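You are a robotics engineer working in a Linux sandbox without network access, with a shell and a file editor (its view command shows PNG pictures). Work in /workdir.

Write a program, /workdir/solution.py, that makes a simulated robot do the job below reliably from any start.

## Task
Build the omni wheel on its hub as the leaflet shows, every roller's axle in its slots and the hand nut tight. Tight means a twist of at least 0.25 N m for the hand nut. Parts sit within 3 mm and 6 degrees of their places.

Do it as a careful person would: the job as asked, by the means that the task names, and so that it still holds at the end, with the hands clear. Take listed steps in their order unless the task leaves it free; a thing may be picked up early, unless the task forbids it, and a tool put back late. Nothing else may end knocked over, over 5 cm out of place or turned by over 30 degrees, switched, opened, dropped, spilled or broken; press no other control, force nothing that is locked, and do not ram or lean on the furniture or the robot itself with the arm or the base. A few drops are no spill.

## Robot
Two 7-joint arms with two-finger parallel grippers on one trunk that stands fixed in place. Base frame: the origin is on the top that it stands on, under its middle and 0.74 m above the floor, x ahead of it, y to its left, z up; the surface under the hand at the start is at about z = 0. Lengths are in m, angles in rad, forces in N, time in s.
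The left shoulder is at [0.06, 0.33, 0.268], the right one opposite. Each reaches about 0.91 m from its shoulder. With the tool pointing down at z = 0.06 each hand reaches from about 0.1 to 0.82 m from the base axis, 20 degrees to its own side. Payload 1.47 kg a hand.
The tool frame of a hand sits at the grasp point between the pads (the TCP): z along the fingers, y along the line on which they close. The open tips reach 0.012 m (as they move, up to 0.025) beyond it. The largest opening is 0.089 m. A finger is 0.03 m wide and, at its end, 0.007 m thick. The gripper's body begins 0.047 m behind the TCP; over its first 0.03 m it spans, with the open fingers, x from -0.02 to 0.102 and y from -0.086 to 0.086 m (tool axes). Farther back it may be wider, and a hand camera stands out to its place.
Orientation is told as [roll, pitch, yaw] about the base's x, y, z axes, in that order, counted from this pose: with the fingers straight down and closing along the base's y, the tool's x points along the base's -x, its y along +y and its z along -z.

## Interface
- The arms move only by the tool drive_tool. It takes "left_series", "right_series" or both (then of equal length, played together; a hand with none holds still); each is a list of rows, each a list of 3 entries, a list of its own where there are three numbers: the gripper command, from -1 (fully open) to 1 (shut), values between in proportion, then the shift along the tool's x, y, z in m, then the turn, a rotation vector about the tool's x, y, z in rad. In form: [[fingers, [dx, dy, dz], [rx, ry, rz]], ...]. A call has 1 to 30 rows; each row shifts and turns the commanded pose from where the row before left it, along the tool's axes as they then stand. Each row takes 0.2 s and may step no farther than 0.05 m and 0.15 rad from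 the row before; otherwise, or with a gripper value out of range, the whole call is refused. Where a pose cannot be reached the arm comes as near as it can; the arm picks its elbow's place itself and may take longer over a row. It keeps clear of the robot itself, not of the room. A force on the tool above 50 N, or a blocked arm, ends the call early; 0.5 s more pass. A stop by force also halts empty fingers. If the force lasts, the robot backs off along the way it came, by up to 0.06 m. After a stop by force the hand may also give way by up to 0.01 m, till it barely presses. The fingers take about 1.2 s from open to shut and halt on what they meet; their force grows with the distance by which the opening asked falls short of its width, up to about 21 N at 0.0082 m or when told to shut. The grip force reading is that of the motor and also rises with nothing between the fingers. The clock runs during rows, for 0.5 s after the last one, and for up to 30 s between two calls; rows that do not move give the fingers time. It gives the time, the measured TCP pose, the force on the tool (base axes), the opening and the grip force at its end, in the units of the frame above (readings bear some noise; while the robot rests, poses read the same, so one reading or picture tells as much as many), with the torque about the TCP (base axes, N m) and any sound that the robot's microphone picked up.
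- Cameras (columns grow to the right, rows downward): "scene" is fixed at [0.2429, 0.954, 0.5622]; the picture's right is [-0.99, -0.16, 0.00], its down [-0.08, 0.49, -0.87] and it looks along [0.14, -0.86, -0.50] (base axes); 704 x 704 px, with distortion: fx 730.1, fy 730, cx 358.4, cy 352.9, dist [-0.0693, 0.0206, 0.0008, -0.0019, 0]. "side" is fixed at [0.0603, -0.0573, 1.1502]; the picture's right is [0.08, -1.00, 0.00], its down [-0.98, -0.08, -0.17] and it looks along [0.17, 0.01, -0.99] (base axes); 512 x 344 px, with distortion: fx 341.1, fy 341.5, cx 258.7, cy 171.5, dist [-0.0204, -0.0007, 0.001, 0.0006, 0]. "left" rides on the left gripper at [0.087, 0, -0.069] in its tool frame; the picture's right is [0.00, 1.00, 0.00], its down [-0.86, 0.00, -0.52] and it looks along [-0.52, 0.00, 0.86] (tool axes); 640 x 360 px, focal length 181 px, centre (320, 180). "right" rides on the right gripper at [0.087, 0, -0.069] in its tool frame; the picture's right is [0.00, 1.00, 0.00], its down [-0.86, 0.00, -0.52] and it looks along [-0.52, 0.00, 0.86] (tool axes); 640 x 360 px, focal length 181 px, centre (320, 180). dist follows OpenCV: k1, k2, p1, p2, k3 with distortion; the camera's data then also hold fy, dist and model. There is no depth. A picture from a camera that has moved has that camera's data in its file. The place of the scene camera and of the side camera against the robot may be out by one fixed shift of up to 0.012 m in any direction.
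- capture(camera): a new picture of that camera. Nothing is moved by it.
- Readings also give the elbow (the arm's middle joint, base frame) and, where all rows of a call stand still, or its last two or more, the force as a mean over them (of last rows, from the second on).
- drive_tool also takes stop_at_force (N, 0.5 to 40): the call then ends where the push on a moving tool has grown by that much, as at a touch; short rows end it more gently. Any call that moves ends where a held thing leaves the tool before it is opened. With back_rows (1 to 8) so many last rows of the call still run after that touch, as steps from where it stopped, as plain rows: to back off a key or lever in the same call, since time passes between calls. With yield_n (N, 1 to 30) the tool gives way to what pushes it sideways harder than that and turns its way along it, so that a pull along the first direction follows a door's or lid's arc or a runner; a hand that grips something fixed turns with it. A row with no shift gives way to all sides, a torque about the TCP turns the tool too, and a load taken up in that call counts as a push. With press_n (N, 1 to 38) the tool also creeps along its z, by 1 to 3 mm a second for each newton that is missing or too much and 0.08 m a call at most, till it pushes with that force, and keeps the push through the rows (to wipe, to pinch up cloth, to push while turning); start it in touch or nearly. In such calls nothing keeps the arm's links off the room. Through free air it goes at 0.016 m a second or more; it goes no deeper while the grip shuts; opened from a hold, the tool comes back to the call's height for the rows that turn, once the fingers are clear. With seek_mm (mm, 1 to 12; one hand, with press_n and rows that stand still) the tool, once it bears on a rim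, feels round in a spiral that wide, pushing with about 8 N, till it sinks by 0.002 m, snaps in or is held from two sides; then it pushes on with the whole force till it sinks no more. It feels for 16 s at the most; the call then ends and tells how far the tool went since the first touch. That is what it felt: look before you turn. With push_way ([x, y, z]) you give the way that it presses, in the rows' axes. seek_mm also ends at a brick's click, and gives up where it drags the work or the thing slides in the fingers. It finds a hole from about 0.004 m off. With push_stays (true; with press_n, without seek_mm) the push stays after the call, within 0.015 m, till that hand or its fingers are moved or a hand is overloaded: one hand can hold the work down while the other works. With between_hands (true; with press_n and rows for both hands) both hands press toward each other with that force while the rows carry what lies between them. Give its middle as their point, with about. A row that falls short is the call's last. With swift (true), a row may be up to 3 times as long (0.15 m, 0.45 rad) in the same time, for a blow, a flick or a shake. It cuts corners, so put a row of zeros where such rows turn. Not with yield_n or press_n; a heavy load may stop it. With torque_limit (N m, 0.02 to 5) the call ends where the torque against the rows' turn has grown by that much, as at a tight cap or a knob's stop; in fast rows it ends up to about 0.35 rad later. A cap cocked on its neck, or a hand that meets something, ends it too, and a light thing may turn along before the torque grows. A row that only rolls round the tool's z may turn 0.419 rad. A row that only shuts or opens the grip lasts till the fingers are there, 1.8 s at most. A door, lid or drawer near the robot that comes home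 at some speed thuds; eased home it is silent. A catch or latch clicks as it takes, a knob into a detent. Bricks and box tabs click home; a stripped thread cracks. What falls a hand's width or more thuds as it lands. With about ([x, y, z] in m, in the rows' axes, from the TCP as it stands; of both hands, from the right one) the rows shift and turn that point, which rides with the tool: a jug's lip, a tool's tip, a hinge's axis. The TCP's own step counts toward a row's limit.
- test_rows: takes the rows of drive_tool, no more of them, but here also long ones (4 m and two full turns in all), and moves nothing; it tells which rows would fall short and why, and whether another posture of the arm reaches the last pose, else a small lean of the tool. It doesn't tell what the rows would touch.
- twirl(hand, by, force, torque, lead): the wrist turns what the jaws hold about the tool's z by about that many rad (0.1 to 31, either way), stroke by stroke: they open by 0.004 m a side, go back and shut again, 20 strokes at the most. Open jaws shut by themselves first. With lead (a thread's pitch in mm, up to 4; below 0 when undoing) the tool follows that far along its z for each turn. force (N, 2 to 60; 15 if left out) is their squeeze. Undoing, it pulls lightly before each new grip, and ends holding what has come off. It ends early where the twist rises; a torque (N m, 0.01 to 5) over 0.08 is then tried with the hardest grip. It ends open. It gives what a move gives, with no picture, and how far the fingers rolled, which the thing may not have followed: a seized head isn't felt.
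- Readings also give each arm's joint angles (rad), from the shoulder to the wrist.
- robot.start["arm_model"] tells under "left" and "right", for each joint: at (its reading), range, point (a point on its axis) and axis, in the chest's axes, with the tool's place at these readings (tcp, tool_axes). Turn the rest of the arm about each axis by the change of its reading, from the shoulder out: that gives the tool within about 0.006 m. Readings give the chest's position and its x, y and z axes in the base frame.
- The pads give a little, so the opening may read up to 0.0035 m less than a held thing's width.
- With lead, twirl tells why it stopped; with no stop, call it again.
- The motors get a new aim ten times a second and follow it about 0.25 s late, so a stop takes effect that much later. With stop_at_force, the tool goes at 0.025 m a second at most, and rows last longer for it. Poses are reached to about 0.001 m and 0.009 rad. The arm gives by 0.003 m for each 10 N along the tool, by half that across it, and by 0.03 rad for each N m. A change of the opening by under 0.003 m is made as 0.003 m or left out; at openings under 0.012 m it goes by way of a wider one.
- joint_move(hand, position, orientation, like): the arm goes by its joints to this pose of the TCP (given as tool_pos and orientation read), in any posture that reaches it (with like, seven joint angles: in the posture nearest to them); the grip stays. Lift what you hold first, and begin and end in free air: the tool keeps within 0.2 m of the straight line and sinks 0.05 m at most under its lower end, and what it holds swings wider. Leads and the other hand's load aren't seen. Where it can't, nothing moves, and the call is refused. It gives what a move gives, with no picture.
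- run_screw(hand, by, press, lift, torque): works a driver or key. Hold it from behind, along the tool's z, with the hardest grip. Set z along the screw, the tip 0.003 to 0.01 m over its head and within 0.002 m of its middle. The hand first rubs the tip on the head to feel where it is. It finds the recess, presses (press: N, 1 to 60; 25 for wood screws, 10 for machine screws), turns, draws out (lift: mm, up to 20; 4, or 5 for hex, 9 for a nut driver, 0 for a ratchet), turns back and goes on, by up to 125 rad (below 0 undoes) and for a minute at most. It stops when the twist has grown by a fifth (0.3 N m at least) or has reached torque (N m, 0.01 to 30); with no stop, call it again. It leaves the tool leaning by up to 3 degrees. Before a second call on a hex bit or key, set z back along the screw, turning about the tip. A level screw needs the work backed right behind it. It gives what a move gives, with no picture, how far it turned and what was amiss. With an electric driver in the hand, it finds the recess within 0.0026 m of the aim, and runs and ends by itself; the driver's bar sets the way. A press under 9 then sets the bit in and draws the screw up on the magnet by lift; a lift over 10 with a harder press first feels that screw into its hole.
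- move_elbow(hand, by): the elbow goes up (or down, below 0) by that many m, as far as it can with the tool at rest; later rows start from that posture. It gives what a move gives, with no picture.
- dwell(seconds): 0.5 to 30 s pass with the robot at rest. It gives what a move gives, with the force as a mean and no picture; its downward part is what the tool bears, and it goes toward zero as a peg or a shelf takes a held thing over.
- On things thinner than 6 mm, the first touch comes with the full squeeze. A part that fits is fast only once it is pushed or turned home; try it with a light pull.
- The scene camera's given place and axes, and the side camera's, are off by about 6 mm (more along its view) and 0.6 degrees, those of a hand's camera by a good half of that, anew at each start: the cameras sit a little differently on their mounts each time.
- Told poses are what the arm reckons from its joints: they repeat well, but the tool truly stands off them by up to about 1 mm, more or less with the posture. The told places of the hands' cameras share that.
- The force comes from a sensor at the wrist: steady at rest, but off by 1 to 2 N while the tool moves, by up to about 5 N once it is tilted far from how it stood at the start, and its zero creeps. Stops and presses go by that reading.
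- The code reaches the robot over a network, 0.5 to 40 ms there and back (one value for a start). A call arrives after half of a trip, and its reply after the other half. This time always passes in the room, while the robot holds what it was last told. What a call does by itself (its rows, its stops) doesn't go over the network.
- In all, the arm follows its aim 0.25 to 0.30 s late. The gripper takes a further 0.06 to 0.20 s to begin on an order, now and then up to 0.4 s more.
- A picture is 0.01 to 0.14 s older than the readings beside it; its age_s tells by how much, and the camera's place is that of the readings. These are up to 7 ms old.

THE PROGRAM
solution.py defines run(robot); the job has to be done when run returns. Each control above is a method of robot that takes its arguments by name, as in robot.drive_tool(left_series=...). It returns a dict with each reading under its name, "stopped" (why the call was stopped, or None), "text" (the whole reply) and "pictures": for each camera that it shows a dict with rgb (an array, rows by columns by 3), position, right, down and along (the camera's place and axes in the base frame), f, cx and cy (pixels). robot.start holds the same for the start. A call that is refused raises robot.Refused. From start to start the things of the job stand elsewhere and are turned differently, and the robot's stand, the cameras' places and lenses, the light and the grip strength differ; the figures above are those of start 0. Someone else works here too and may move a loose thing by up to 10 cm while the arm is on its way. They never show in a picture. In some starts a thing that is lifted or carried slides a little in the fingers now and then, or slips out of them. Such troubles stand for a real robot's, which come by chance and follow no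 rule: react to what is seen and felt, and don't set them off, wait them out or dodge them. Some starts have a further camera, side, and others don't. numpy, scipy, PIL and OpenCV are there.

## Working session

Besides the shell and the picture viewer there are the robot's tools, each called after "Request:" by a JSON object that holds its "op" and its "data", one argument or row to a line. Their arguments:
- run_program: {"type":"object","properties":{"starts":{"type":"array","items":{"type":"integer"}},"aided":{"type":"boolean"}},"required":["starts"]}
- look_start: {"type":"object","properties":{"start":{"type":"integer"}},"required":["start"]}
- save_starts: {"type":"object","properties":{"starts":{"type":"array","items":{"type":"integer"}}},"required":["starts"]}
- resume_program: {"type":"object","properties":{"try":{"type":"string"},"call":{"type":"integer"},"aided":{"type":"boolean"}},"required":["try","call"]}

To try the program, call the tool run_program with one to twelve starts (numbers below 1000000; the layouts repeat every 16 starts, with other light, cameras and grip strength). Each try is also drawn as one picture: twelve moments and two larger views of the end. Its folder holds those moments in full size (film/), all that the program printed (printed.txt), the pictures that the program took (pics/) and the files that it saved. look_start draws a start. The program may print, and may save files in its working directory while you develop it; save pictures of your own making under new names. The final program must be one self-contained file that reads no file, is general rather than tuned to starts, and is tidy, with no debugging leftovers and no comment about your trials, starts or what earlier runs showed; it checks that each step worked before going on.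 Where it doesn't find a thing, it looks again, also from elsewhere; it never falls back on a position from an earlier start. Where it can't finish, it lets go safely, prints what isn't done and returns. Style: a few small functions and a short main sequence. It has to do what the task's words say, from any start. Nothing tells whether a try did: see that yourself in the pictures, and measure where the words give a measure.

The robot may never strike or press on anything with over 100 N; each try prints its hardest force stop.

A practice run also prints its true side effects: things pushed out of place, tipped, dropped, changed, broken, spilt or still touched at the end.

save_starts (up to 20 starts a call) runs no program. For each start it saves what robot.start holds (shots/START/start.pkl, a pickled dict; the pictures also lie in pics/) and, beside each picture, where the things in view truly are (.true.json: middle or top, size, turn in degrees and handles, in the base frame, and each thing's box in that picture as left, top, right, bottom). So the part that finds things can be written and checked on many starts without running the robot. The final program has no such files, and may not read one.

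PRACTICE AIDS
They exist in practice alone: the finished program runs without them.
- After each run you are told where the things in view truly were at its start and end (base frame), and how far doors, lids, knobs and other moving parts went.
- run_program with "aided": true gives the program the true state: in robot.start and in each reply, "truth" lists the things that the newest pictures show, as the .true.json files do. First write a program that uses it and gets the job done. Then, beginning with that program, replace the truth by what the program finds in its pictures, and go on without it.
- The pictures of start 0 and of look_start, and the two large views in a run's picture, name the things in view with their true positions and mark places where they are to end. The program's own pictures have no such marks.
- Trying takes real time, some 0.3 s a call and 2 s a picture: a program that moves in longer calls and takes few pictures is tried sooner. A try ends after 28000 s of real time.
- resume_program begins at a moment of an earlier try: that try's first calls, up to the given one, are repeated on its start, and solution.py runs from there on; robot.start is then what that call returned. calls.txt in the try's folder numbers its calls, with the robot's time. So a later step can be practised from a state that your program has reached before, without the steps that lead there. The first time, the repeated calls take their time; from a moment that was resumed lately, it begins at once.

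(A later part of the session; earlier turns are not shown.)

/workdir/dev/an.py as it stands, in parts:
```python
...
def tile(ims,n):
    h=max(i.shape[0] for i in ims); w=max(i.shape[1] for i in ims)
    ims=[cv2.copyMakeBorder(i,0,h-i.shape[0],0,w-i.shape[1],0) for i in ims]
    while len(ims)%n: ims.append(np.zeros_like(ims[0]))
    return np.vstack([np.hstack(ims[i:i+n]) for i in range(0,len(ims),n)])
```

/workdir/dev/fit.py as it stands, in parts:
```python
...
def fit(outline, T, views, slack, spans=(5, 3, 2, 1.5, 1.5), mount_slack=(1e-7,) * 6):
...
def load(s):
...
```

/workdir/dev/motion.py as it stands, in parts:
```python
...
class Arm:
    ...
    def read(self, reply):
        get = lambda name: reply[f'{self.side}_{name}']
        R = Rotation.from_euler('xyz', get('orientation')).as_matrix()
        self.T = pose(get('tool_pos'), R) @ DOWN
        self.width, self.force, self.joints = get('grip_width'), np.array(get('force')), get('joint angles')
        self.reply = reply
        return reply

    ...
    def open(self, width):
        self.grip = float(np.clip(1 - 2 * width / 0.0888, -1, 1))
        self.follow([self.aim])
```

```bash
cd /workdir; ls -la . dev v runs | head -150; cat dev/head.py dev/motion.py
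```

```text
.:
total 44
drwxr-xr-x  8 agent agent 4096 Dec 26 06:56 .
drwxr-xr-x 22 root  root  4096 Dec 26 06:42 ..
drwxr-xr-x  2 agent agent 4096 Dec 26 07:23 dev
drwxr-xr-x  2 agent agent 4096 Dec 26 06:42 pics
drwxr-xr-x 25 agent agent 4096 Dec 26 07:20 runs
drwxr-xr-x 18 agent agent 4096 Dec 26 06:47 shots
-rw-r--r--  1 agent agent 5267 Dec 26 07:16 solution.py
drwxr-xr-x  3 agent agent 4096 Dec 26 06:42 start0
drwxr-xr-x  2 agent agent 4096 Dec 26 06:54 v

dev:
total 72
drwxr-xr-x 2 agent agent 4096 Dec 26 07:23 .
drwxr-xr-x 8 agent agent 4096 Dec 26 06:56 ..
-rw-r--r-- 1 agent agent 1316 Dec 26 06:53 an.py
-rw-r--r-- 1 agent agent 1747 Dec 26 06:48 base.py
-rw-r--r-- 1 agent agent  872 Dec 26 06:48 e1.py
-rw-r--r-- 1 agent agent 2010 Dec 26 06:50 e2.py
-rw-r--r-- 1 agent agent 2289 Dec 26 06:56 e3.py
-rw-r--r-- 1 agent agent 1052 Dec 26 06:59 e4.py
-rw-r--r-- 1 agent agent 1095 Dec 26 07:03 e5.py
-rw-r--r-- 1 agent agent 1120 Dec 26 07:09 e6.py
-rw-r--r-- 1 agent agent 1433 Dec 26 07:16 e7.py
-rw-r--r-- 1 agent agent 6420 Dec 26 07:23 fit.py
-rw-r--r-- 1 agent agent  182 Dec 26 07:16 head.py
-rw-r--r-- 1 agent agent 1176 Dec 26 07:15 meas.pkl
-rw-r--r-- 1 agent agent 5905 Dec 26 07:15 meas.py
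-rw-r--r-- 1 agent agent 3652 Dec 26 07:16 motion.py

runs:
total 100
drwxr-xr-x 25 agent agent 4096 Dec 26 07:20 .
drwxr-xr-x  8 agent agent 4096 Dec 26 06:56 ..
drwxr-xr-x  3 agent agent 4096 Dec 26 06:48 002_start4
drwxr-xr-x  4 agent agent 4096 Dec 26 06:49 003_start0
drwxr-xr-x  4 agent agent 4096 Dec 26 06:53 004_start0
drwxr-xr-x  4 agent agent 4096 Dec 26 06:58 005_start0
drwxr-xr-x  4 agent agent 4096 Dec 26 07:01 006_start0
drwxr-xr-x  4 agent agent 4096 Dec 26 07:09 007_start0
drwxr-xr-x  4 agent agent 4096 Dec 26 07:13 008_start0
drwxr-xr-x  4 agent agent 4096 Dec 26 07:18 009_start17
drwxr-xr-x  4 agent agent 4096 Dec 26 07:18 009_start19
drwxr-xr-x  4 agent agent 4096 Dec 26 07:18 009_start20
drwxr-xr-x  4 agent agent 4096 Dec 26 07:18 009_start22
drwxr-xr-x  4 agent agent 4096 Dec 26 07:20 010_start16
drwxr-xr-x  4 agent agent 4096 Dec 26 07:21 010_start18
drwxr-xr-x  4 agent agent 4096 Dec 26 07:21 010_start21
drwxr-xr-x  4 agent agent 4096 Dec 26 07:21 010_start23
drwxr-xr-x  4 agent agent 4096 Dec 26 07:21 010_start24
drwxr-xr-x  4 agent agent 4096 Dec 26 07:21 010_start25
drwxr-xr-x  4 agent agent 4096 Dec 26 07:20 010_start26
drwxr-xr-x  4 agent agent 4096 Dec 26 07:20 010_start27
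drwxr-xr-x  4 agent agent 4096 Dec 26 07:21 010_start28
drwxr-xr-x  4 agent agent 4096 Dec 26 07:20 010_start29
drwxr-xr-x  4 agent agent 4096 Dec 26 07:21 010_start30
drwxr-xr-x  4 agent agent 4096 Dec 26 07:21 010_start31

v:
total 28932
drwxr-xr-x 2 agent agent    4096 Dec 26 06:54 .
drwxr-xr-x 8 agent agent    4096 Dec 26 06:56 ..
-rw-r--r-- 1 agent agent 3930626 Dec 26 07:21 a.png
-rw-r--r-- 1 agent agent 3380309 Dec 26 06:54 b.png
-rw-r--r-- 1 agent agent 3957717 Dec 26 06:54 c.png
-rw-r--r-- 1 agent agent 3588126 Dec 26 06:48 left.png
-rw-r--r-- 1 agent agent 2622754 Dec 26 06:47 scene0.png
-rw-r--r-- 1 agent agent 2482209 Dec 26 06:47 scene1.png
-rw-r--r-- 1 agent agent 2657689 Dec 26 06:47 scene2.png
-rw-r--r-- 1 agent agent 2833189 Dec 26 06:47 scene3.png
-rw-r--r-- 1 agent agent 4143965 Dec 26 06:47 side.png
import cv2
import numpy as np
from numpy.linalg import inv, norm
from scipy.spatial.transform import Rotation

UP = np.array([0.0, 0.0, 1.0])
DOWN = np.diag([-1.0, 1.0, -1.0, 1.0])

def pose(position, rotation=np.eye(3)):
    T = np.eye(4)
    T[:3, :3], T[:3, 3] = rotation, position
    return T


def turn(vector):
    return Rotation.from_rotvec(vector).as_matrix()


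def flat(x, y, z, yaw=0.0):
    return pose([x, y, z], turn([0, 0, yaw]))


def shift(x=0.0, y=0.0, z=0.0):
    return pose([x, y, z])


def spin(x=0.0, y=0.0, z=0.0):
    return pose([0, 0, 0], turn([x, y, z]))


def carry(T, points):
    return np.asarray(points) @ T[:3, :3].T + T[:3, 3]


def wrap(angle, period=2 * np.pi):
    return (angle + period / 2) % period - period / 2


def lean_and_yaw(T):
    """Splits a tool pose into its lean from the vertical (a rotation vector) and its yaw."""
    axis = np.cross(UP, -T[:3, 2])
    lean = axis * np.arccos(np.clip(-T[2, 2], -1, 1)) / max(norm(axis), 1e-9)
    R = turn(-lean) @ T[:3, :3]
    return lean, np.arctan2(-R[1, 0], -R[0, 0])


def row_between(A, B, grip):
    D = inv(A) @ B
    return [grip, D[:3, 3].tolist(), Rotation.from_matrix(D[:3, :3]).as_rotvec().tolist()]


class Arm:
    def __init__(self, robot, side):
        self.robot, self.side = robot, side
        self.sign = 1 if side == 'left' else -1
        self.base = np.array([0.06, 0.33 * self.sign])
        self.grip = -1.0
        self.mount = np.zeros(6)
        self.read(robot.start)
        self.aim = self.T

    def read(self, reply):
        get = lambda name: reply[f'{self.side}_{name}']
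        R = Rotation.from_euler('xyz', get('orientation')).as_matrix()
        self.T = pose(get('tool_pos'), R) @ DOWN
        self.width, self.force, self.joints = get('grip_width'), np.array(get('force')), get('joint angles')
        self.reply = reply
        return reply

    def polar(self, T, wrist=np.pi):
        """Distance and bearing from the arm's base, height, wrist angle and lean."""
        d = T[:2, 3] - self.base
        lean, yaw = lean_and_yaw(T)
        bearing = np.arctan2(d[1], d[0])
        return np.r_[norm(d), bearing, T[2, 3], wrist + wrap(self.sign * (yaw - bearing) - wrist), lean]

    def unpolar(self, q):
        xy = self.base + q[0] * np.array([np.cos(q[1]), np.sin(q[1])])
        return pose([*xy, q[2]], turn(q[4:]) @ turn([0, 0, q[1] + self.sign * q[3]])) @ DOWN

    def sweep(self, goal, start=None):
        a = self.polar(self.aim, self.joints[6] + np.pi) if start is None else self.polar(start)
        b = self.polar(goal)
        d = b - a
        length = np.hypot(norm(d[[0, 2]]), max(a[0], b[0]) * d[1])
        n = int(max(length / 0.045, (abs(d[1] + self.sign * d[3]) + norm(d[4:])) / 0.14)) + 1
        return [self.unpolar(a + d * k / n) for k in range(1, n + 1)]

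    def line(self, goal, step=0.03, start=None):
        start = self.aim if start is None else start
        d = goal[:3, 3] - start[:3, 3]
        r = Rotation.from_matrix(goal[:3, :3] @ start[:3, :3].T).as_rotvec()
        n = int(max(norm(d) / step, norm(r) / 0.14)) + 1
        return [pose(start[:3, 3] + d * k / n, turn(r * k / n) @ start[:3, :3]) for k in range(1, n + 1)]

    def follow(self, path, **options):
        for i in range(0, len(path), 30):
            part = path[i:i + 30]
            rows = [row_between(A, B, self.grip) for A, B in zip([self.aim] + part, part)]
            reply = self.read(self.robot.drive_tool(**{self.side + '_series': rows}, **options))
            self.aim = part[-1]
            if reply['stopped']:
                print('stopped', reply['stopped'])
                self.aim = self.T
                return False
        return True

    def open(self, width):
        self.grip = float(np.clip(1 - 2 * width / 0.0888, -1, 1))
        self.follow([self.aim])
```

```bash
cd /workdir; cat dev/fit.py; cat dev/an.py; cat dev/e7.py
```

```text
import cv2, pickle, glob, numpy as np
exec(open('dev/head.py').read()); exec(open('dev/motion.py').read())
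np.set_printoptions(suppress=True, precision=2, linewidth=200)
DARK, LIGHT, PALE, WARM, RED = np.array([[-1, 0, 0], [0, 0, 1], [-1, 0, 1], [1, 0, -1], [1, -1, 0]], float)

def edges(points, z, wall, tint, spacing=0.003):
    """Samples along a chain of points that has the material on its left."""
    points = np.asarray(points, float)
    along = np.r_[0, np.cumsum(norm(np.diff(points, axis=0), axis=1))]
    n = max(2, int(along[-1] / spacing))
    at = lambda s: np.c_[np.interp(s, along, points[:, 0]), np.interp(s, along, points[:, 1]), np.full(n, z)]
    s = (np.arange(n) + 0.5) * along[-1] / n
    out = np.cross(at(s + 1e-4) - at(s - 1e-4), UP)
    return np.c_[at(s), out / norm(out, axis=1)[:, None], np.full(n, wall), np.tile(tint, (n, 1))]

def arc(radius, start=0.0, end=2 * np.pi):
    a = np.linspace(start, end, 121)
    return np.c_[radius * np.cos(a), radius * np.sin(a)]

def fourfold(E, phase=0.0):
    turns = [turn([0, 0, phase + k * np.pi / 2]).T for k in range(4)]
    return np.vstack([np.c_[E[:, :3] @ R, E[:, 3:6] @ R, E[:, 6:]] for R in turns])

class View:
    def __init__(self, picture, arm):
        self.arm, self.tool = arm, arm.T
        self.told = pose(picture['position'], np.array([picture[k] for k in ('right', 'down', 'along')]).T)
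        self.f, self.centre = picture['f'], np.array([picture['cx'], picture['cy']]) - 0.5
        self.rgb = cv2.GaussianBlur(picture['rgb'].astype(np.float32), (0, 0), 0.6)
    @property
    def T(self): return self.told @ self.arm.mount
    def project(self, points):
        q = carry(inv(self.T), points)
        return q[..., :2] / np.maximum(q[..., 2:], 1e-3) * self.f + self.centre
    def sample(self, image, uv, mode=cv2.INTER_LINEAR):
        uv = uv.astype(np.float32)
        return cv2.remap(image, uv[..., 0], uv[..., 1], mode)

def prism_outline(E, T, view):
    P, N = carry(T, E[:, :3]), E[:, 3:6] @ T[:3, :3].T
    uv = view.project(P)
    d = view.project(P + 1e-4 * np.cross(T[:3, 2], N)) - uv
    n = np.c_[-d[:, 1], d[:, 0]] / norm(d, axis=1)[:, None]
    facing = np.sum((view.T[:3, 3] - P) * N, axis=1) > 0
    foot = P - E[:, 6:7] * T[:3, 2]
    return np.where(facing[:, None], foot, P), n, E[:, 7:]

def measure(outline, T, view, span):
    P, n, tint = outline(T, view)
    uv = view.project(P)
    steps = np.arange(-span - 0.75, span + 0.76, 0.25)
    profile = np.einsum('ntc,nc->nt', view.sample(view.norm, uv[:, None] + steps[:, None] * n[:, None], cv2.INTER_CUBIC), tint)
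    slope = profile[:, :-4] - profile[:, 4:]
    peaks = slope[:, 1:-1] * (slope[:, 1:-1] >= np.maximum(slope[:, :-2], slope[:, 2:]))
    k = np.argmax(peaks * np.exp(-0.5 * (steps[3:-3] / span) ** 2), axis=1)
    a, b, c = (slope[np.arange(len(k)), k + j] for j in range(3))
    offset = steps[3:-3][k] + 0.125 * (a - c) / np.minimum(a - 2 * b + c, -1e-6)
    seen = view.sample(view.open, uv[None])[0] > 0.99
    weight = np.clip(peaks[np.arange(len(k)), k] / 0.08 - 0.25, 0, 1)
    return P[seen], n[seen], offset[seen], weight[seen]

def twist(v): return pose(v[:3], turn(v[3:]))

def fit(outline, T, views, slack, spans=(5, 3, 2, 1.5, 1.5), mount_slack=(1e-7,) * 6):
    prior, total = np.diag(1 / np.r_[slack, mount_slack] ** 2), np.zeros(12)
    for span in spans:
        J, r, w = [], [], []
        for view in views:
            P, n, offset, weight = measure(outline, T, view, span)
            q = carry(inv(view.T), P)
            g = view.f / q[:, 2:] * np.c_[n, -np.sum(n * q[:, :2], axis=1) / q[:, 2]]
            h = g @ view.T[:3, :3].T @ T[:3, :3]
            J.append(np.c_[h, np.cross(carry(inv(T), P), h), -g, -np.cross(q, g)])
            r.append(offset), w.append(weight)
        J, r, w, step = np.vstack(J), np.concatenate(r), np.concatenate(w), np.zeros(12)
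        for _ in range(6):
            trust = w / (1 + ((r - J @ step) / (0.3 * span)) ** 2) / 0.5 ** 2
            step = np.linalg.solve((J.T * trust) @ J + prior, (J.T * trust) @ r - prior @ total)
        total += step
        T = T @ twist(step[:6])
        if mount_slack[0] > 1e-6: views[0].arm.mount = views[0].arm.mount @ twist(step[6:])
    res = r - J @ step
    return T, np.mean(w * (abs(res) < 1)) if len(w) else 0.0, np.median(abs(res[w > 0])) if w.any() else 9

class Stub: pass
def load(s):
    S, tr = pickle.load(open(glob.glob(f'runs/0*_start{s}/shots.pkl')[0], 'rb'))
    arms = {k: Stub() for k in ('left', 'right')}; V = []
    for k, a in arms.items(): a.mount = np.eye(4); a.side = k
    for tag, side, T, pic, j in S:
        arms[side].T = T; v = View(pic, arms[side]); v.tag = tag; v.raw = pic['rgb']; V.append(v)
        v.norm = v.rgb / np.median(v.rgb[:200, 160:480].reshape(-1, 3), axis=0)
        v.open = np.zeros((360, 640), np.float32); v.open[4:200, 4:-4] = 1; v.open[4:300, 265:375] = 1
    u = {}
    for t in tr: u[t['name'], round(t['centre'][0], 2) if 'roller' in t['name'] else 0, round(t['centre'][1], 2) if 'roller' in t['name'] else 0] = t
    return arms, V, list(u.values())
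def hubmodel(pw=.055, pz=.008, Rf=.025, zf=.036):
    return np.vstack([fourfold(edges([(pw, -.045), (pw, .045)], pz, pz, DARK)), edges(arc(Rf), zf, 0, LIGHT)])
def calib(arms, V, tr, E=None, verbose=False):
    E = hubmodel() if E is None else E
    hub = [t for t in tr if t['name'] == 'wheel hub'][0]['centre']; out = []
    for a in arms.values():
        a.mount = np.eye(4)
        T, sc, med = fit(lambda T, v: prism_outline(E, T, v), flat(hub[0], hub[1], 0), [v for v in V if v.arm is a and v.tag == 'hub'], (.01, .01, 1e-7, 1e-7, 1e-7, .1), (8, 6, 4, 3, 2, 1.5, 1.5), (.004,) * 3 + (.006,) * 3)
        a.hub = T; out.append(med)
        if verbose: print(a.side, (T[:2, 3] - hub[:2]) * 1000, round(T[1, 0] * 1000, 1), a.mount[:3, 3] * 1000, Rotation.from_matrix(a.mount[:3, :3]).as_rotvec() * 1000, round(sc, 2), round(med, 3))
    return out
if __name__ == '__main__':
    D = [load(s) for s in range(16, 32)]
    for d in D: calib(*d, verbose=True)
    for kw in [dict(), dict(pw=.0548), dict(pw=.0552), dict(pz=.007), dict(pz=.006), dict(pz=.009), dict(zf=.035), dict(zf=.037), dict(Rf=.0247), dict(Rf=.0253)]:
        m = []; z = []
        for d in D:
            m += calib(*d, E=hubmodel(**kw)); z += [a.mount[:3, 3] * 1000 for a in d[0].values()]
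        print(kw, np.mean(m).round(4), np.mean(z, 0))
import numpy as np, cv2, pickle
def camR(c): return np.array([c['right'],c['down'],c['along']],float)
def proj(c,P):
    q=(np.asarray(P,float)-c['position'])@camR(c).T
    return q[...,:2]/q[...,2:]*c['f']+[c['cx'],c['cy']]
def ortho(c,ctr,z,half=0.07,res=0.0002,yaw=0.0,off=-0.5):
    n=int(round(2*half/res)); g=(np.arange(n)+.5)*res-half
    U,V=np.meshgrid(g,-g)
    cs,sn=np.cos(yaw),np.sin(yaw)
    P=np.stack([ctr[0]+cs*U-sn*V,ctr[1]+sn*U+cs*V,np.full_like(U,z)],-1)
    uv=(proj(c,P)+off).astype(np.float32)
    return cv2.remap(c['rgb'][...,::-1].copy(),uv[...,0],uv[...,1],cv2.INTER_CUBIC)
def grid(im,half,res,step=0.01):
    im=im.copy(); n=im.shape[0]
    ov=im.copy()
    for k in range(-int(half/step+1e-9),int(half/step+1e-9)+1):
        x=int(round((k*step+half)/res))
        cv2.line(ov,(x,0),(x,n),(0,255,255) if k==0 else (0,255,0),1); cv2.line(ov,(0,x),(n,x),(0,255,255) if k==0 else (0,255,0),1)
    return cv2.addWeighted(im,.8,ov,.2,0)
def gam(im,g=0.7): return (255*(im/255.)**g).astype(np.uint8)
def tile(ims,n):
    h=max(i.shape[0] for i in ims); w=max(i.shape[1] for i in ims)
    ims=[cv2.copyMakeBorder(i,0,h-i.shape[0],0,w-i.shape[1],0) for i in ims]
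    while len(ims)%n: ims.append(np.zeros_like(ims[0]))
    return np.vstack([np.hstack(ims[i:i+n]) for i in range(0,len(ims),n)])
def run(robot):
    import pickle, time, os
    np.set_printoptions(suppress=True, precision=3, linewidth=200)
    arms = [Arm(robot, 'left'), Arm(robot, 'right')]
    shots = []; truth = {}
    def note(r):
        for t in r['truth']: truth[t['name'], tuple(t['centre'])] = t
    note(robot.start)
    tm = dict(pic=0, go=0)
    def snap(a, tag):
        t = time.time(); r = robot.capture(camera=a.side); note(r); tm['pic'] += time.time() - t
        shots.append((tag, a.side, a.T.copy(), r['pictures'][a.side], a.joints))
    def go(a, T):
        t = time.time(); a.follow(a.sweep(T)); tm['go'] += time.time() - t
        e = norm(a.T[:3, 3] - T[:3, 3])
        if e > 0.003: print(a.side, 'short', T[:3, 3], e, a.joints)
    park = lambda a: flat(0.28, 0.58 * a.sign, 0.28, 2.6 * a.sign) @ DOWN
    hub = [t for t in robot.start['truth'] if t['name'] == 'wheel hub'][0]['centre']
    for a in arms: go(a, park(a))
    for a in arms:
        for x, y in ((0.28, 0.45), (0.47, 0.45), (0.47, 0.15), (0.25, 0.15)):
            go(a, flat(x, y * a.sign, 0.24, np.pi) @ DOWN); snap(a, 'survey')
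        for wrist, z in ((0.9, 0.14), (2.4, 0.19), (3.9, 0.14), (5.4, 0.19)):
            q = a.polar(flat(hub[0], hub[1], z) @ DOWN); q[3] = wrist
            go(a, a.unpolar(q) @ shift(-0.03)); snap(a, 'hub')
        go(a, park(a))
    print(tm, a.reply['time'])
    pickle.dump((shots, list(truth.values())), open('shots.pkl', 'wb'))
```

View /workdir/start0/pics/000_scene.png

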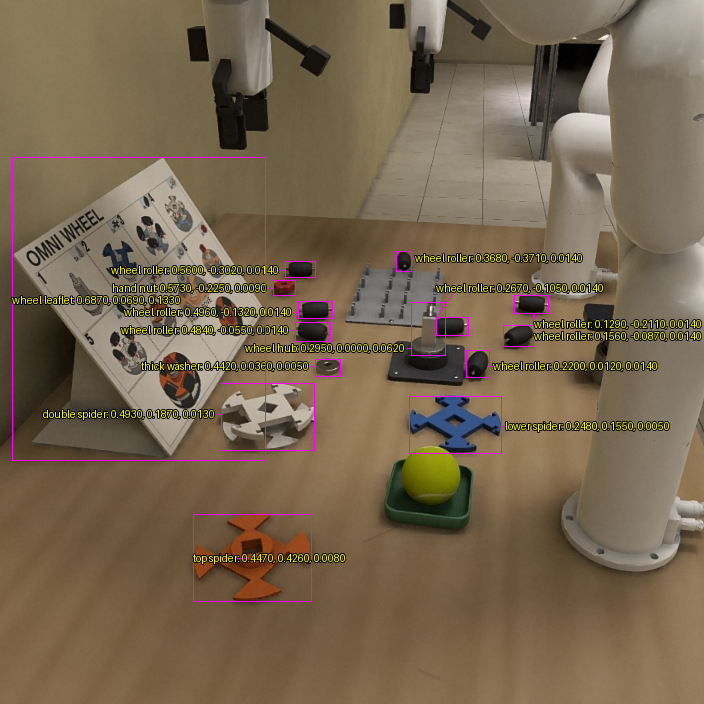

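```bash
cd /workdir; cat > /tmp/a.py <<'E'
exec(open('dev/fit.py').read().split("if __name__")[0]); exec(open('dev/an.py').read())
arms,V,tr=load(20)
for t in tr: print(t)
cv2.imwrite('v/a.png', tile([v.raw[...,::-1] for v in V if v.tag=='survey'],2))
E
python /tmp/a.py
```

```text
{'name': 'lower spider', 'centre': [0.182, 0.184, 0.005], 'size': [0.111, 0.111, 0.009], 'yaw': -142.0, 'tilt': 0, 'foot_top_z': [0.0, 0.009]}
{'name': 'double spider', 'centre': [0.382, 0.226, 0.013], 'size': [0.121, 0.121, 0.026], 'yaw': -20.0, 'tilt': 0, 'foot_top_z': [0.0, 0.026]}
{'name': 'top spider', 'centre': [0.371, 0.491, 0.008], 'size': [0.121, 0.121, 0.015], 'yaw': -145.0, 'tilt': 0, 'foot_top_z': [0.0, 0.015]}
{'name': 'wheel roller', 'centre': [0.061, 0.094, 0.014], 'size': [0.029, 0.058, 0.029], 'yaw': 31.0, 'tilt': 0, 'foot_top_z': [0.0, 0.029]}
{'name': 'wheel roller', 'centre': [0.357, -0.272, 0.022], 'size': [0.029, 0.058, 0.029], 'yaw': 116.0, 'tilt': 0, 'foot_top_z': [0.008, 0.037]}
{'name': 'wheel roller', 'centre': [0.369, -0.059, 0.016], 'size': [0.029, 0.058, 0.029], 'yaw': -3.0, 'tilt': 13, 'foot_top_z': [-0.005, 0.036]}
{'name': 'wheel roller', 'centre': [0.197, -0.274, 0.014], 'size': [0.029, 0.058, 0.029], 'yaw': 63.0, 'tilt': 0, 'foot_top_z': [0.0, 0.029]}
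{'name': 'wheel roller', 'centre': [0.496, -0.294, 0.014], 'size': [0.029, 0.058, 0.029], 'yaw': 51.0, 'tilt': 0, 'foot_top_z': [0.0, 0.029]}
{'name': 'wheel roller', 'centre': [0.321, -0.045, 0.014], 'size': [0.029, 0.058, 0.029], 'yaw': -129.0, 'tilt': 90, 'foot_top_z': [0.0, 0.029]}
{'name': 'wheel roller', 'centre': [0.071, -0.076, 0.014], 'size': [0.029, 0.058, 0.029], 'yaw': 73.0, 'tilt': 0, 'foot_top_z': [0.0, 0.029]}
{'name': 'wheel roller', 'centre': [0.368, 0.073, 0.014], 'size': [0.029, 0.058, 0.029], 'yaw': -161.0, 'tilt': 0, 'foot_top_z': [0.0, 0.029]}
{'name': 'thick washer', 'centre': [0.116, 0.017, 0.005], 'size': [0.036, 0.036, 0.009], 'yaw': 91.0, 'tilt': 0, 'foot_top_z': [0.0, 0.009]}
{'name': 'hand nut', 'centre': [0.453, 0.01, 0.009], 'size': [0.039, 0.034, 0.018], 'yaw': 26.0, 'tilt': 0, 'foot_top_z': [0.0, 0.018]}
{'name': 'wheel hub', 'centre': [0.245, 0.05, 0.062], 'size': [0.05, 0.05, 0.083], 'yaw': -90.0, 'tilt': 0, 'foot_top_z': [0.02, 0.103]}
{'name': 'wheel leaflet', 'centre': [0.63, 0.062, 0.133], 'size': [0.42, 0.193, 0.265], 'yaw': -89.0, 'tilt': 0, 'foot_top_z': [0.0, 0.265]}
{'name': 'tennis ball', 'centre': [0.188, 0.378, 0.037], 'size': [0.066, 0.066, 0.066], 'yaw': 66.0, 'tilt': 0, 'foot_top_z': [0.004, 0.07]}
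{'name': 'small green dish', 'centre': [0.188, 0.378, 0.01], 'size': [0.095, 0.095, 0.02], 'yaw': -114.0, 'tilt': 0, 'foot_top_z': [0.0, 0.02]}
```

View /workdir/v/a.png

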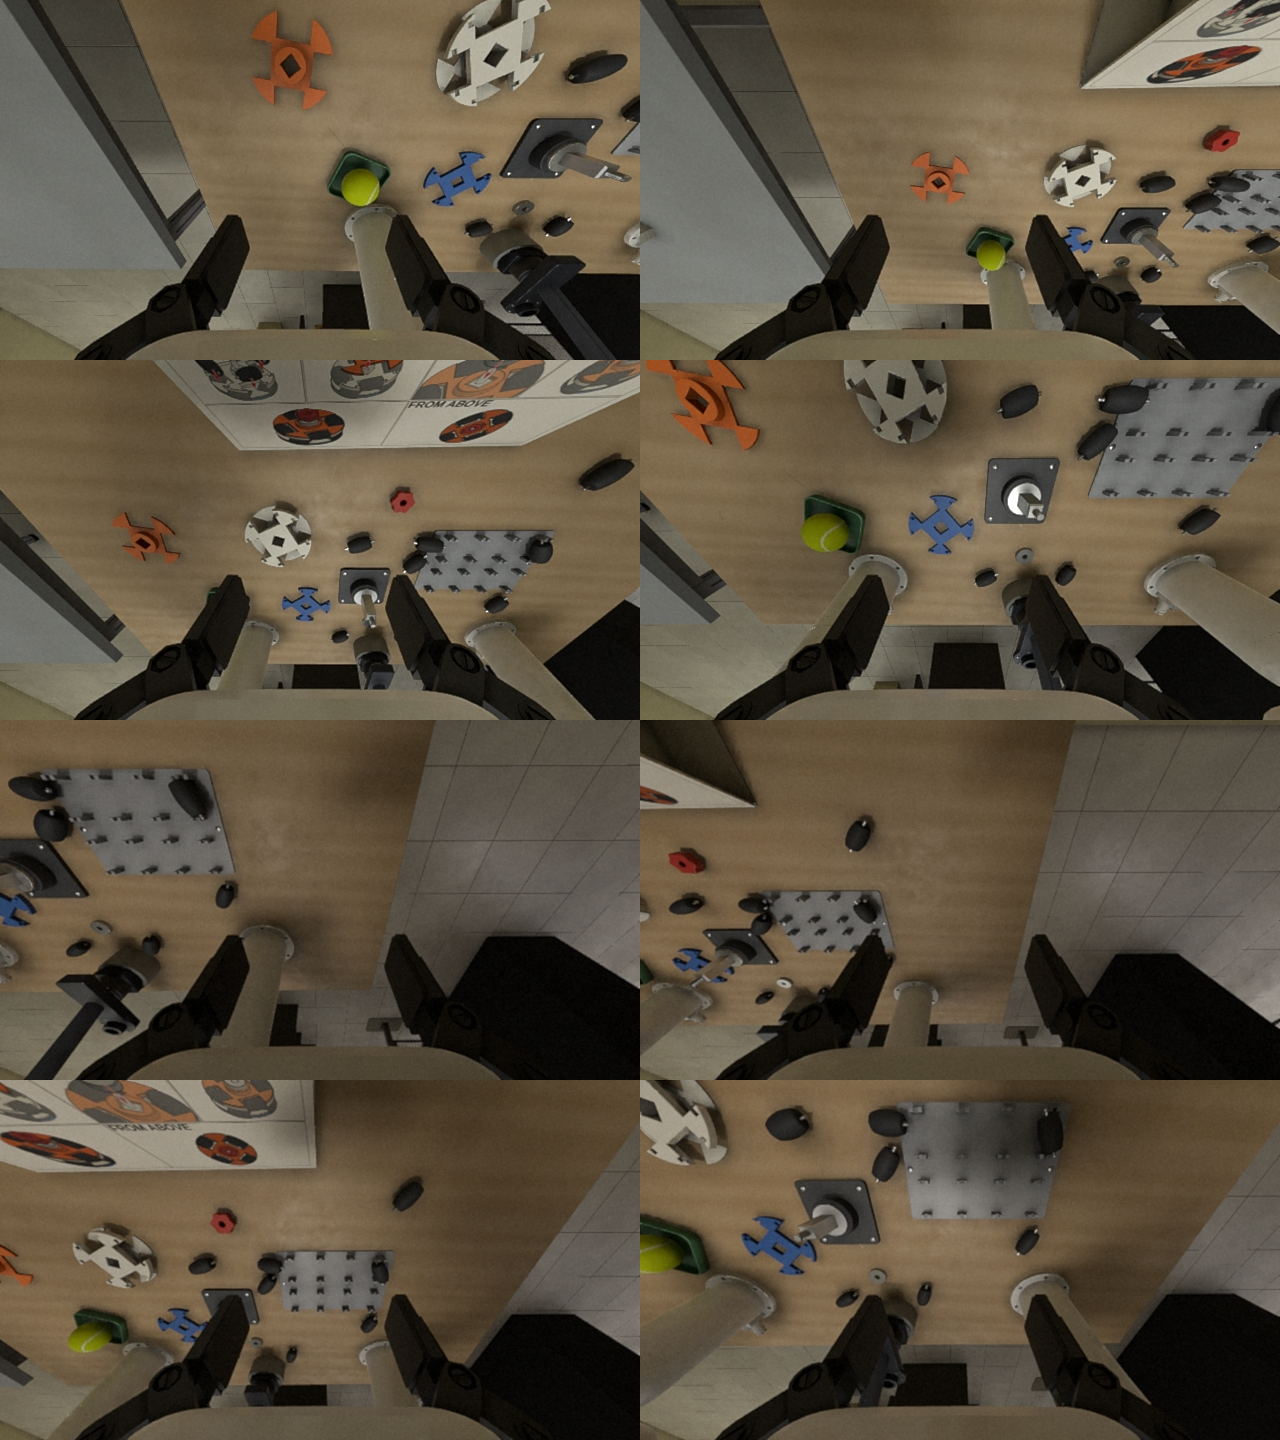

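```bash
cd /workdir; cat > /tmp/a.py <<'E'
exec(open('dev/fit.py').read().split("if __name__")[0]); exec(open('dev/an.py').read())
S=pickle.load(open('runs/004_start0/shots.pkl','rb'))
for i,s in enumerate(S): print(i,s[0],s[1].round(3))
cv2.imwrite('v/a.png', tile([cv2.resize(S[i][3]['rgb'][:260,160:480,::-1],None,fx=2,fy=2,interpolation=cv2.INTER_CUBIC) for i in (1,4,7,24,25,27)],2))
E
python /tmp/a.py; ls runs/003_start0 runs/003_start0/pics runs/002_start4; cat dev/meas.py
```

```text
0 top [0.52 0.43 0.05]
1 top [0.5  0.47 0.05]
2 top [0.45 0.5  0.05]
3 double [0.49 0.24 0.06]
4 double [0.53 0.22 0.06]
5 double [0.52 0.19 0.06]
6 lower [0.33 0.15 0.04]
7 lower [0.29 0.15 0.04]
8 lower [0.25 0.15 0.04]
9 hub [0.3  0.   0.14]
10 hub [0.38 0.   0.13]
11 hub [ 0.29 -0.    0.14]
12 hub [0.35 0.06 0.14]
13 hub [ 0.29 -0.    0.14]
14 hub [0.29 0.09 0.14]
15 hub [0.29 0.   0.14]
16 hub [0.23 0.06 0.14]
17 hub [ 0.29 -0.    0.14]
18 hub [0.21 0.   0.13]
19 hublow [0.26 0.   0.09]
20 washer [0.51 0.04 0.03]
21 washer [0.46 0.04 0.03]
22 nut [ 0.62 -0.23  0.04]
23 nut [ 0.57 -0.23  0.04]
24 roller [ 0.53 -0.06  0.05]
25 roller [ 0.48 -0.06  0.05]
26 rack [ 0.41 -0.23  0.08]
27 rack [ 0.34 -0.23  0.05]
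28 rack [ 0.34 -0.23  0.05]
runs/002_start4:
pics

runs/003_start0:
calls.txt
film
film.png
pics
printed.txt
shots.pkl
solution.py

runs/003_start0/pics:
000_left.json
000_left.png
000_right.json
000_right.png
000_scene.json
000_scene.png
000_side.json
000_side.png
002_left.json
002_left.png
004_left.json
004_left.png
007_left.json
007_left.png
009_left.json
009_left.png
011_left.json
011_left.png
014_left.json
014_left.png
016_left.json
016_left.png
import sys; sys.path.insert(0,'dev')
from an import *
from scipy.spatial.transform import Rotation as Rot
from scipy.optimize import least_squares
np.set_printoptions(suppress=True, precision=3, linewidth=200)
S=pickle.load(open('runs/004_start0/shots.pkl','rb'))
def seg(a,b,z,h,step=0.002,trim=0.001):
    a,b=np.array(a,float),np.array(b,float); L=np.linalg.norm(b-a); t=(b-a)/L
    s=np.linspace(trim,L-trim,step)
    return [(*(a+t*k),z,t[1],-t[0],h) for k in s]
def arc(R,a0,a1,z,h,n,sg=1):
    return [(R*np.cos(a),R*np.sin(a),z,sg*np.cos(a),sg*np.sin(a),h) for a in np.linspace(a0,a1,n)]
def four(E,ph=0):
    E=np.array(E); out=[]
    for k in range(4):
        a=ph+k*np.pi/2; M=np.array([[np.cos(a),-np.sin(a)],[np.sin(a),np.cos(a)]]); F=E.copy(); F[:,:2]=E[:,:2]@M.T; F[:,3:5]=E[:,3:5]@M.T; out.append(F)
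    return np.vstack(out)
def spider(p,z,h,ph,pock=True):
    R,a,b=p['R'],p['a'],p['b']; e=np.sqrt(R*R-b*b); t=np.arcsin(b/R)
    E=seg((a,-b),(a,b),z,h,14)+seg((a,b),(0.042,b),z,h,5)+seg((0.042,-b),(a,-b),z,h,5)+arc(R,t+.04,np.pi/2-t-.04,z,h,14)
    if pock:
        r0,r1,t1=p['r0'],p['r1'],p['t1']
        E+=seg((r0,b+.001),(r0,t1),z,.005,3)+seg((r0,t1),(r1,t1),z,.005,3)+seg((r1,t1),(r1,b+.001),z,.005,3)
        E+=seg((r0,-t1),(r0,-b-.001),z,.005,3)+seg((r1,-t1),(r0,-t1),z,.005,3)+seg((r1,-b-.001),(r1,-t1),z,.005,3)
    return four(E,ph)
def bore(w,z): return four(seg((w,w),(w,-w),z,.009,6,.002))
P0=dict(R=.0605,a=.0285,b=.0228,r0=.0437,r1=.0497,t1=.030,bl=.0106,bd=.0106,bt=.0106,zl=.009,zd=.026,zt=.005,zb=.015,Rb=.0218,pw=.055,pz=.008,zlow=.005,
   Rf=.025,zf=.03,post=.0095,zp=.079,Rw=.018,rw=.0057,zw=.009,Rs=.0045,zs=.103,Rc=.03,zc=.025)
def model(name,p):
    if name=='lower': return np.vstack([spider(p,p['zl'],.009,0),bore(p['bl'],p['zl'])])
    if name=='double': return np.vstack([spider(p,p['zd'],.009,np.pi/4),bore(p['bd'],p['zd'])])
    if name=='top': return np.vstack([spider(p,p['zt'],.005,np.pi/4,False),bore(p['bt'],p['zb']),arc(p['Rb'],0,6.2,p['zb'],.01,30)])
    if name=='hub':
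        w=p['pw']; return np.vstack([four(seg((w,-w),(w,w),p['pz'],.008,20,.01)),arc(p['Rf'],0,6.2,p['zf'],.004,30)])
    if name=='washer': return np.array(arc(p['Rw'],0,6.2,p['zw'],.009,30)+arc(p['rw'],0,6.2,p['zw'],.009,12,-1))
d=np.radians
O0=dict(lower=[.248,.155,0,d(-129)],double=[.493,.187,0,d(-102)],top=[.447,.426,0,d(20)],hub=[.295,0,0,0],washer=[.442,.036,0,0])
views=[(i,n) for i,s in enumerate(S[:22]) for n in O0 if s[0].startswith(n)]
def cam(i,he):
    c=dict(S[i][3]); R=S[i][2]; dR=Rot.from_rotvec(R@he[3:6]).as_matrix()
    c['position']=c['position']+R@he[:3]
    for k in('right','down','along'): c[k]=dR@c[k]
    c['f']=c['f']*(1+he[6])
    return c
def world(E,o):
    M=Rot.from_euler('z',o[3]).as_matrix(); return E[:,:3]@M.T+o[:3], np.c_[E[:,3:5],np.zeros(len(E))]@M.T
def measure(i,he,E,o,span):
    c=cam(i,he); P,N=world(E,o); uv=proj(c,P); t=proj(c,P+1e-4*np.cross([0,0,1],N))-uv; n=np.c_[t[:,1],-t[:,0]]; n/=np.linalg.norm(n,axis=1)[:,None]
    facing=((c['position']-P)*N).sum(1)>0
    wall=np.abs(((proj(c,P-np.outer(E[:,5],[0,0,1]))-uv)*n).sum(1))
    ok=(uv>6).all(1)&(uv[:,0]<634)&(uv[:,1]<300)&~(facing&(wall<3.5))
    ts=np.arange(-span-1,span+1.01,.25); q=(uv[:,None]+ts[None,:,None]*n[:,None]-.5).astype(np.float32)
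    im=cv2.GaussianBlur(c['rgb'].astype(np.float32),(0,0),.6)
    pr=cv2.remap(im,q[...,0],q[...,1],cv2.INTER_CUBIC); g=np.linalg.norm(pr[:,4:]-pr[:,:-4],axis=2); tt=ts[2:-2]
    pk=(g[:,1:-1]>=g[:,2:])&(g[:,1:-1]>=g[:,:-2]); sc=pk*g[:,1:-1]*np.exp(-.5*(tt[1:-1]/span)**2); k=sc.argmax(1)+1; r=np.arange(len(k))
    a,b,cc=g[r,k-1],g[r,k],g[r,k+1]; off=tt[k]+.25*.5*(a-cc)/np.minimum(a-2*b+cc,-1e-6)
    ok&=(sc.max(1)>10)
    return ok,uv+off[:,None]*n,n,np.minimum(b/40,1)*np.where(facing,.5,1)
if __name__=='__main__':
  he=np.array([-.002,0,-.003,.007,-.006,.006,0]); O={k:np.array(v,float) for k,v in O0.items()}; p=dict(P0)
  for it,(span,free) in enumerate([(9,0),(7,0),(5,0),(4,0),(3,1),(2.5,1),(2,1),(1.5,1),(1.5,1)]):
    ms=[measure(i,he,model(n,p),O[n],span) for i,n in views]
    keys=[k for k in p if k not in('post','zp','Rs','zs','Rc','zc','zlow')] if free else []
    def un(x):
        q=dict(p); q.update(zip(keys,x[7+20:])); return x[:7],{k:x[7+4*j:11+4*j]*[1,1,0,1] for j,k in enumerate(O)},q
    def f(x):
        h,o,q=un(x); M={n:model(n,q) for n in O}; r=[]
        for (i,n),(ok,m,nn,w) in zip(views,ms): r.append((((proj(cam(i,h),world(M[n],o[n])[0])-m)*nn).sum(1)*w)[ok])
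        return np.concatenate(r+[h[:3]/.01,h[3:6]/.02,[h[6]/1e-5],[o[k][2]/.00002 for k in o],[o['washer'][3]],[(q[k]-P0[k])/.005 for k in keys]])
    x=np.r_[he,np.concatenate(list(O.values())),[p[k] for k in keys]]
    r=least_squares(f,x,loss='cauchy',f_scale=span/5,x_scale=1e-3,max_nfev=8); he,O,p=un(r.x)
    print(span,len(r.fun),np.median(abs(r.fun)),he*1000)
  for k in O: print(k,O[k]*[1000,1000,1000,180/np.pi])
  print({k:round(float(v)*1000,2) for k,v in p.items()})
  pickle.dump((he,O,p),open('dev/meas.pkl','wb'))

  ims=[]
  for i,n in [(7,'lower'),(3,'double'),(1,'top'),(9,'hub'),(11,'hub'),(19,'hub')]:
    c=cam(i,he); uv=proj(c,world(model(n,p),O[n])[0]); 
    if n=='hub':
        ex=[(sx*.0095,sy*.0095,z) for sx in(-1,1) for sy in(-1,1) for z in (.031,.079)]+[(.0045*np.cos(a),.0045*np.sin(a),.103) for a in np.arange(0,6.2,.5)]+[(.03*np.cos(a),.03*np.sin(a),.025) for a in np.arange(0,6.2,.3)]
        uv=np.vstack([uv,proj(c,np.array(ex)+O[n][:3])])
    m=((uv.min(0)+uv.max(0))/2).astype(int); k=5 if n=='hub' else 3; h=340//k
    im=cv2.copyMakeBorder(gam(c['rgb'][...,::-1]),200,200,200,200,0)[m[1]+200-h:m[1]+200+h,m[0]+200-h:m[0]+200+h]
    im=cv2.resize(im,None,fx=k,fy=k,interpolation=cv2.INTER_CUBIC)
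    for q in (uv-m+h)*k-.5: cv2.circle(im,tuple((q*16).astype(int)),20,(0,0,255) if n!='top' else (255,0,0),-1,cv2.LINE_AA,4)
    ims.append(im)
  cv2.imwrite('v/a.png',tile(ims,3))
```

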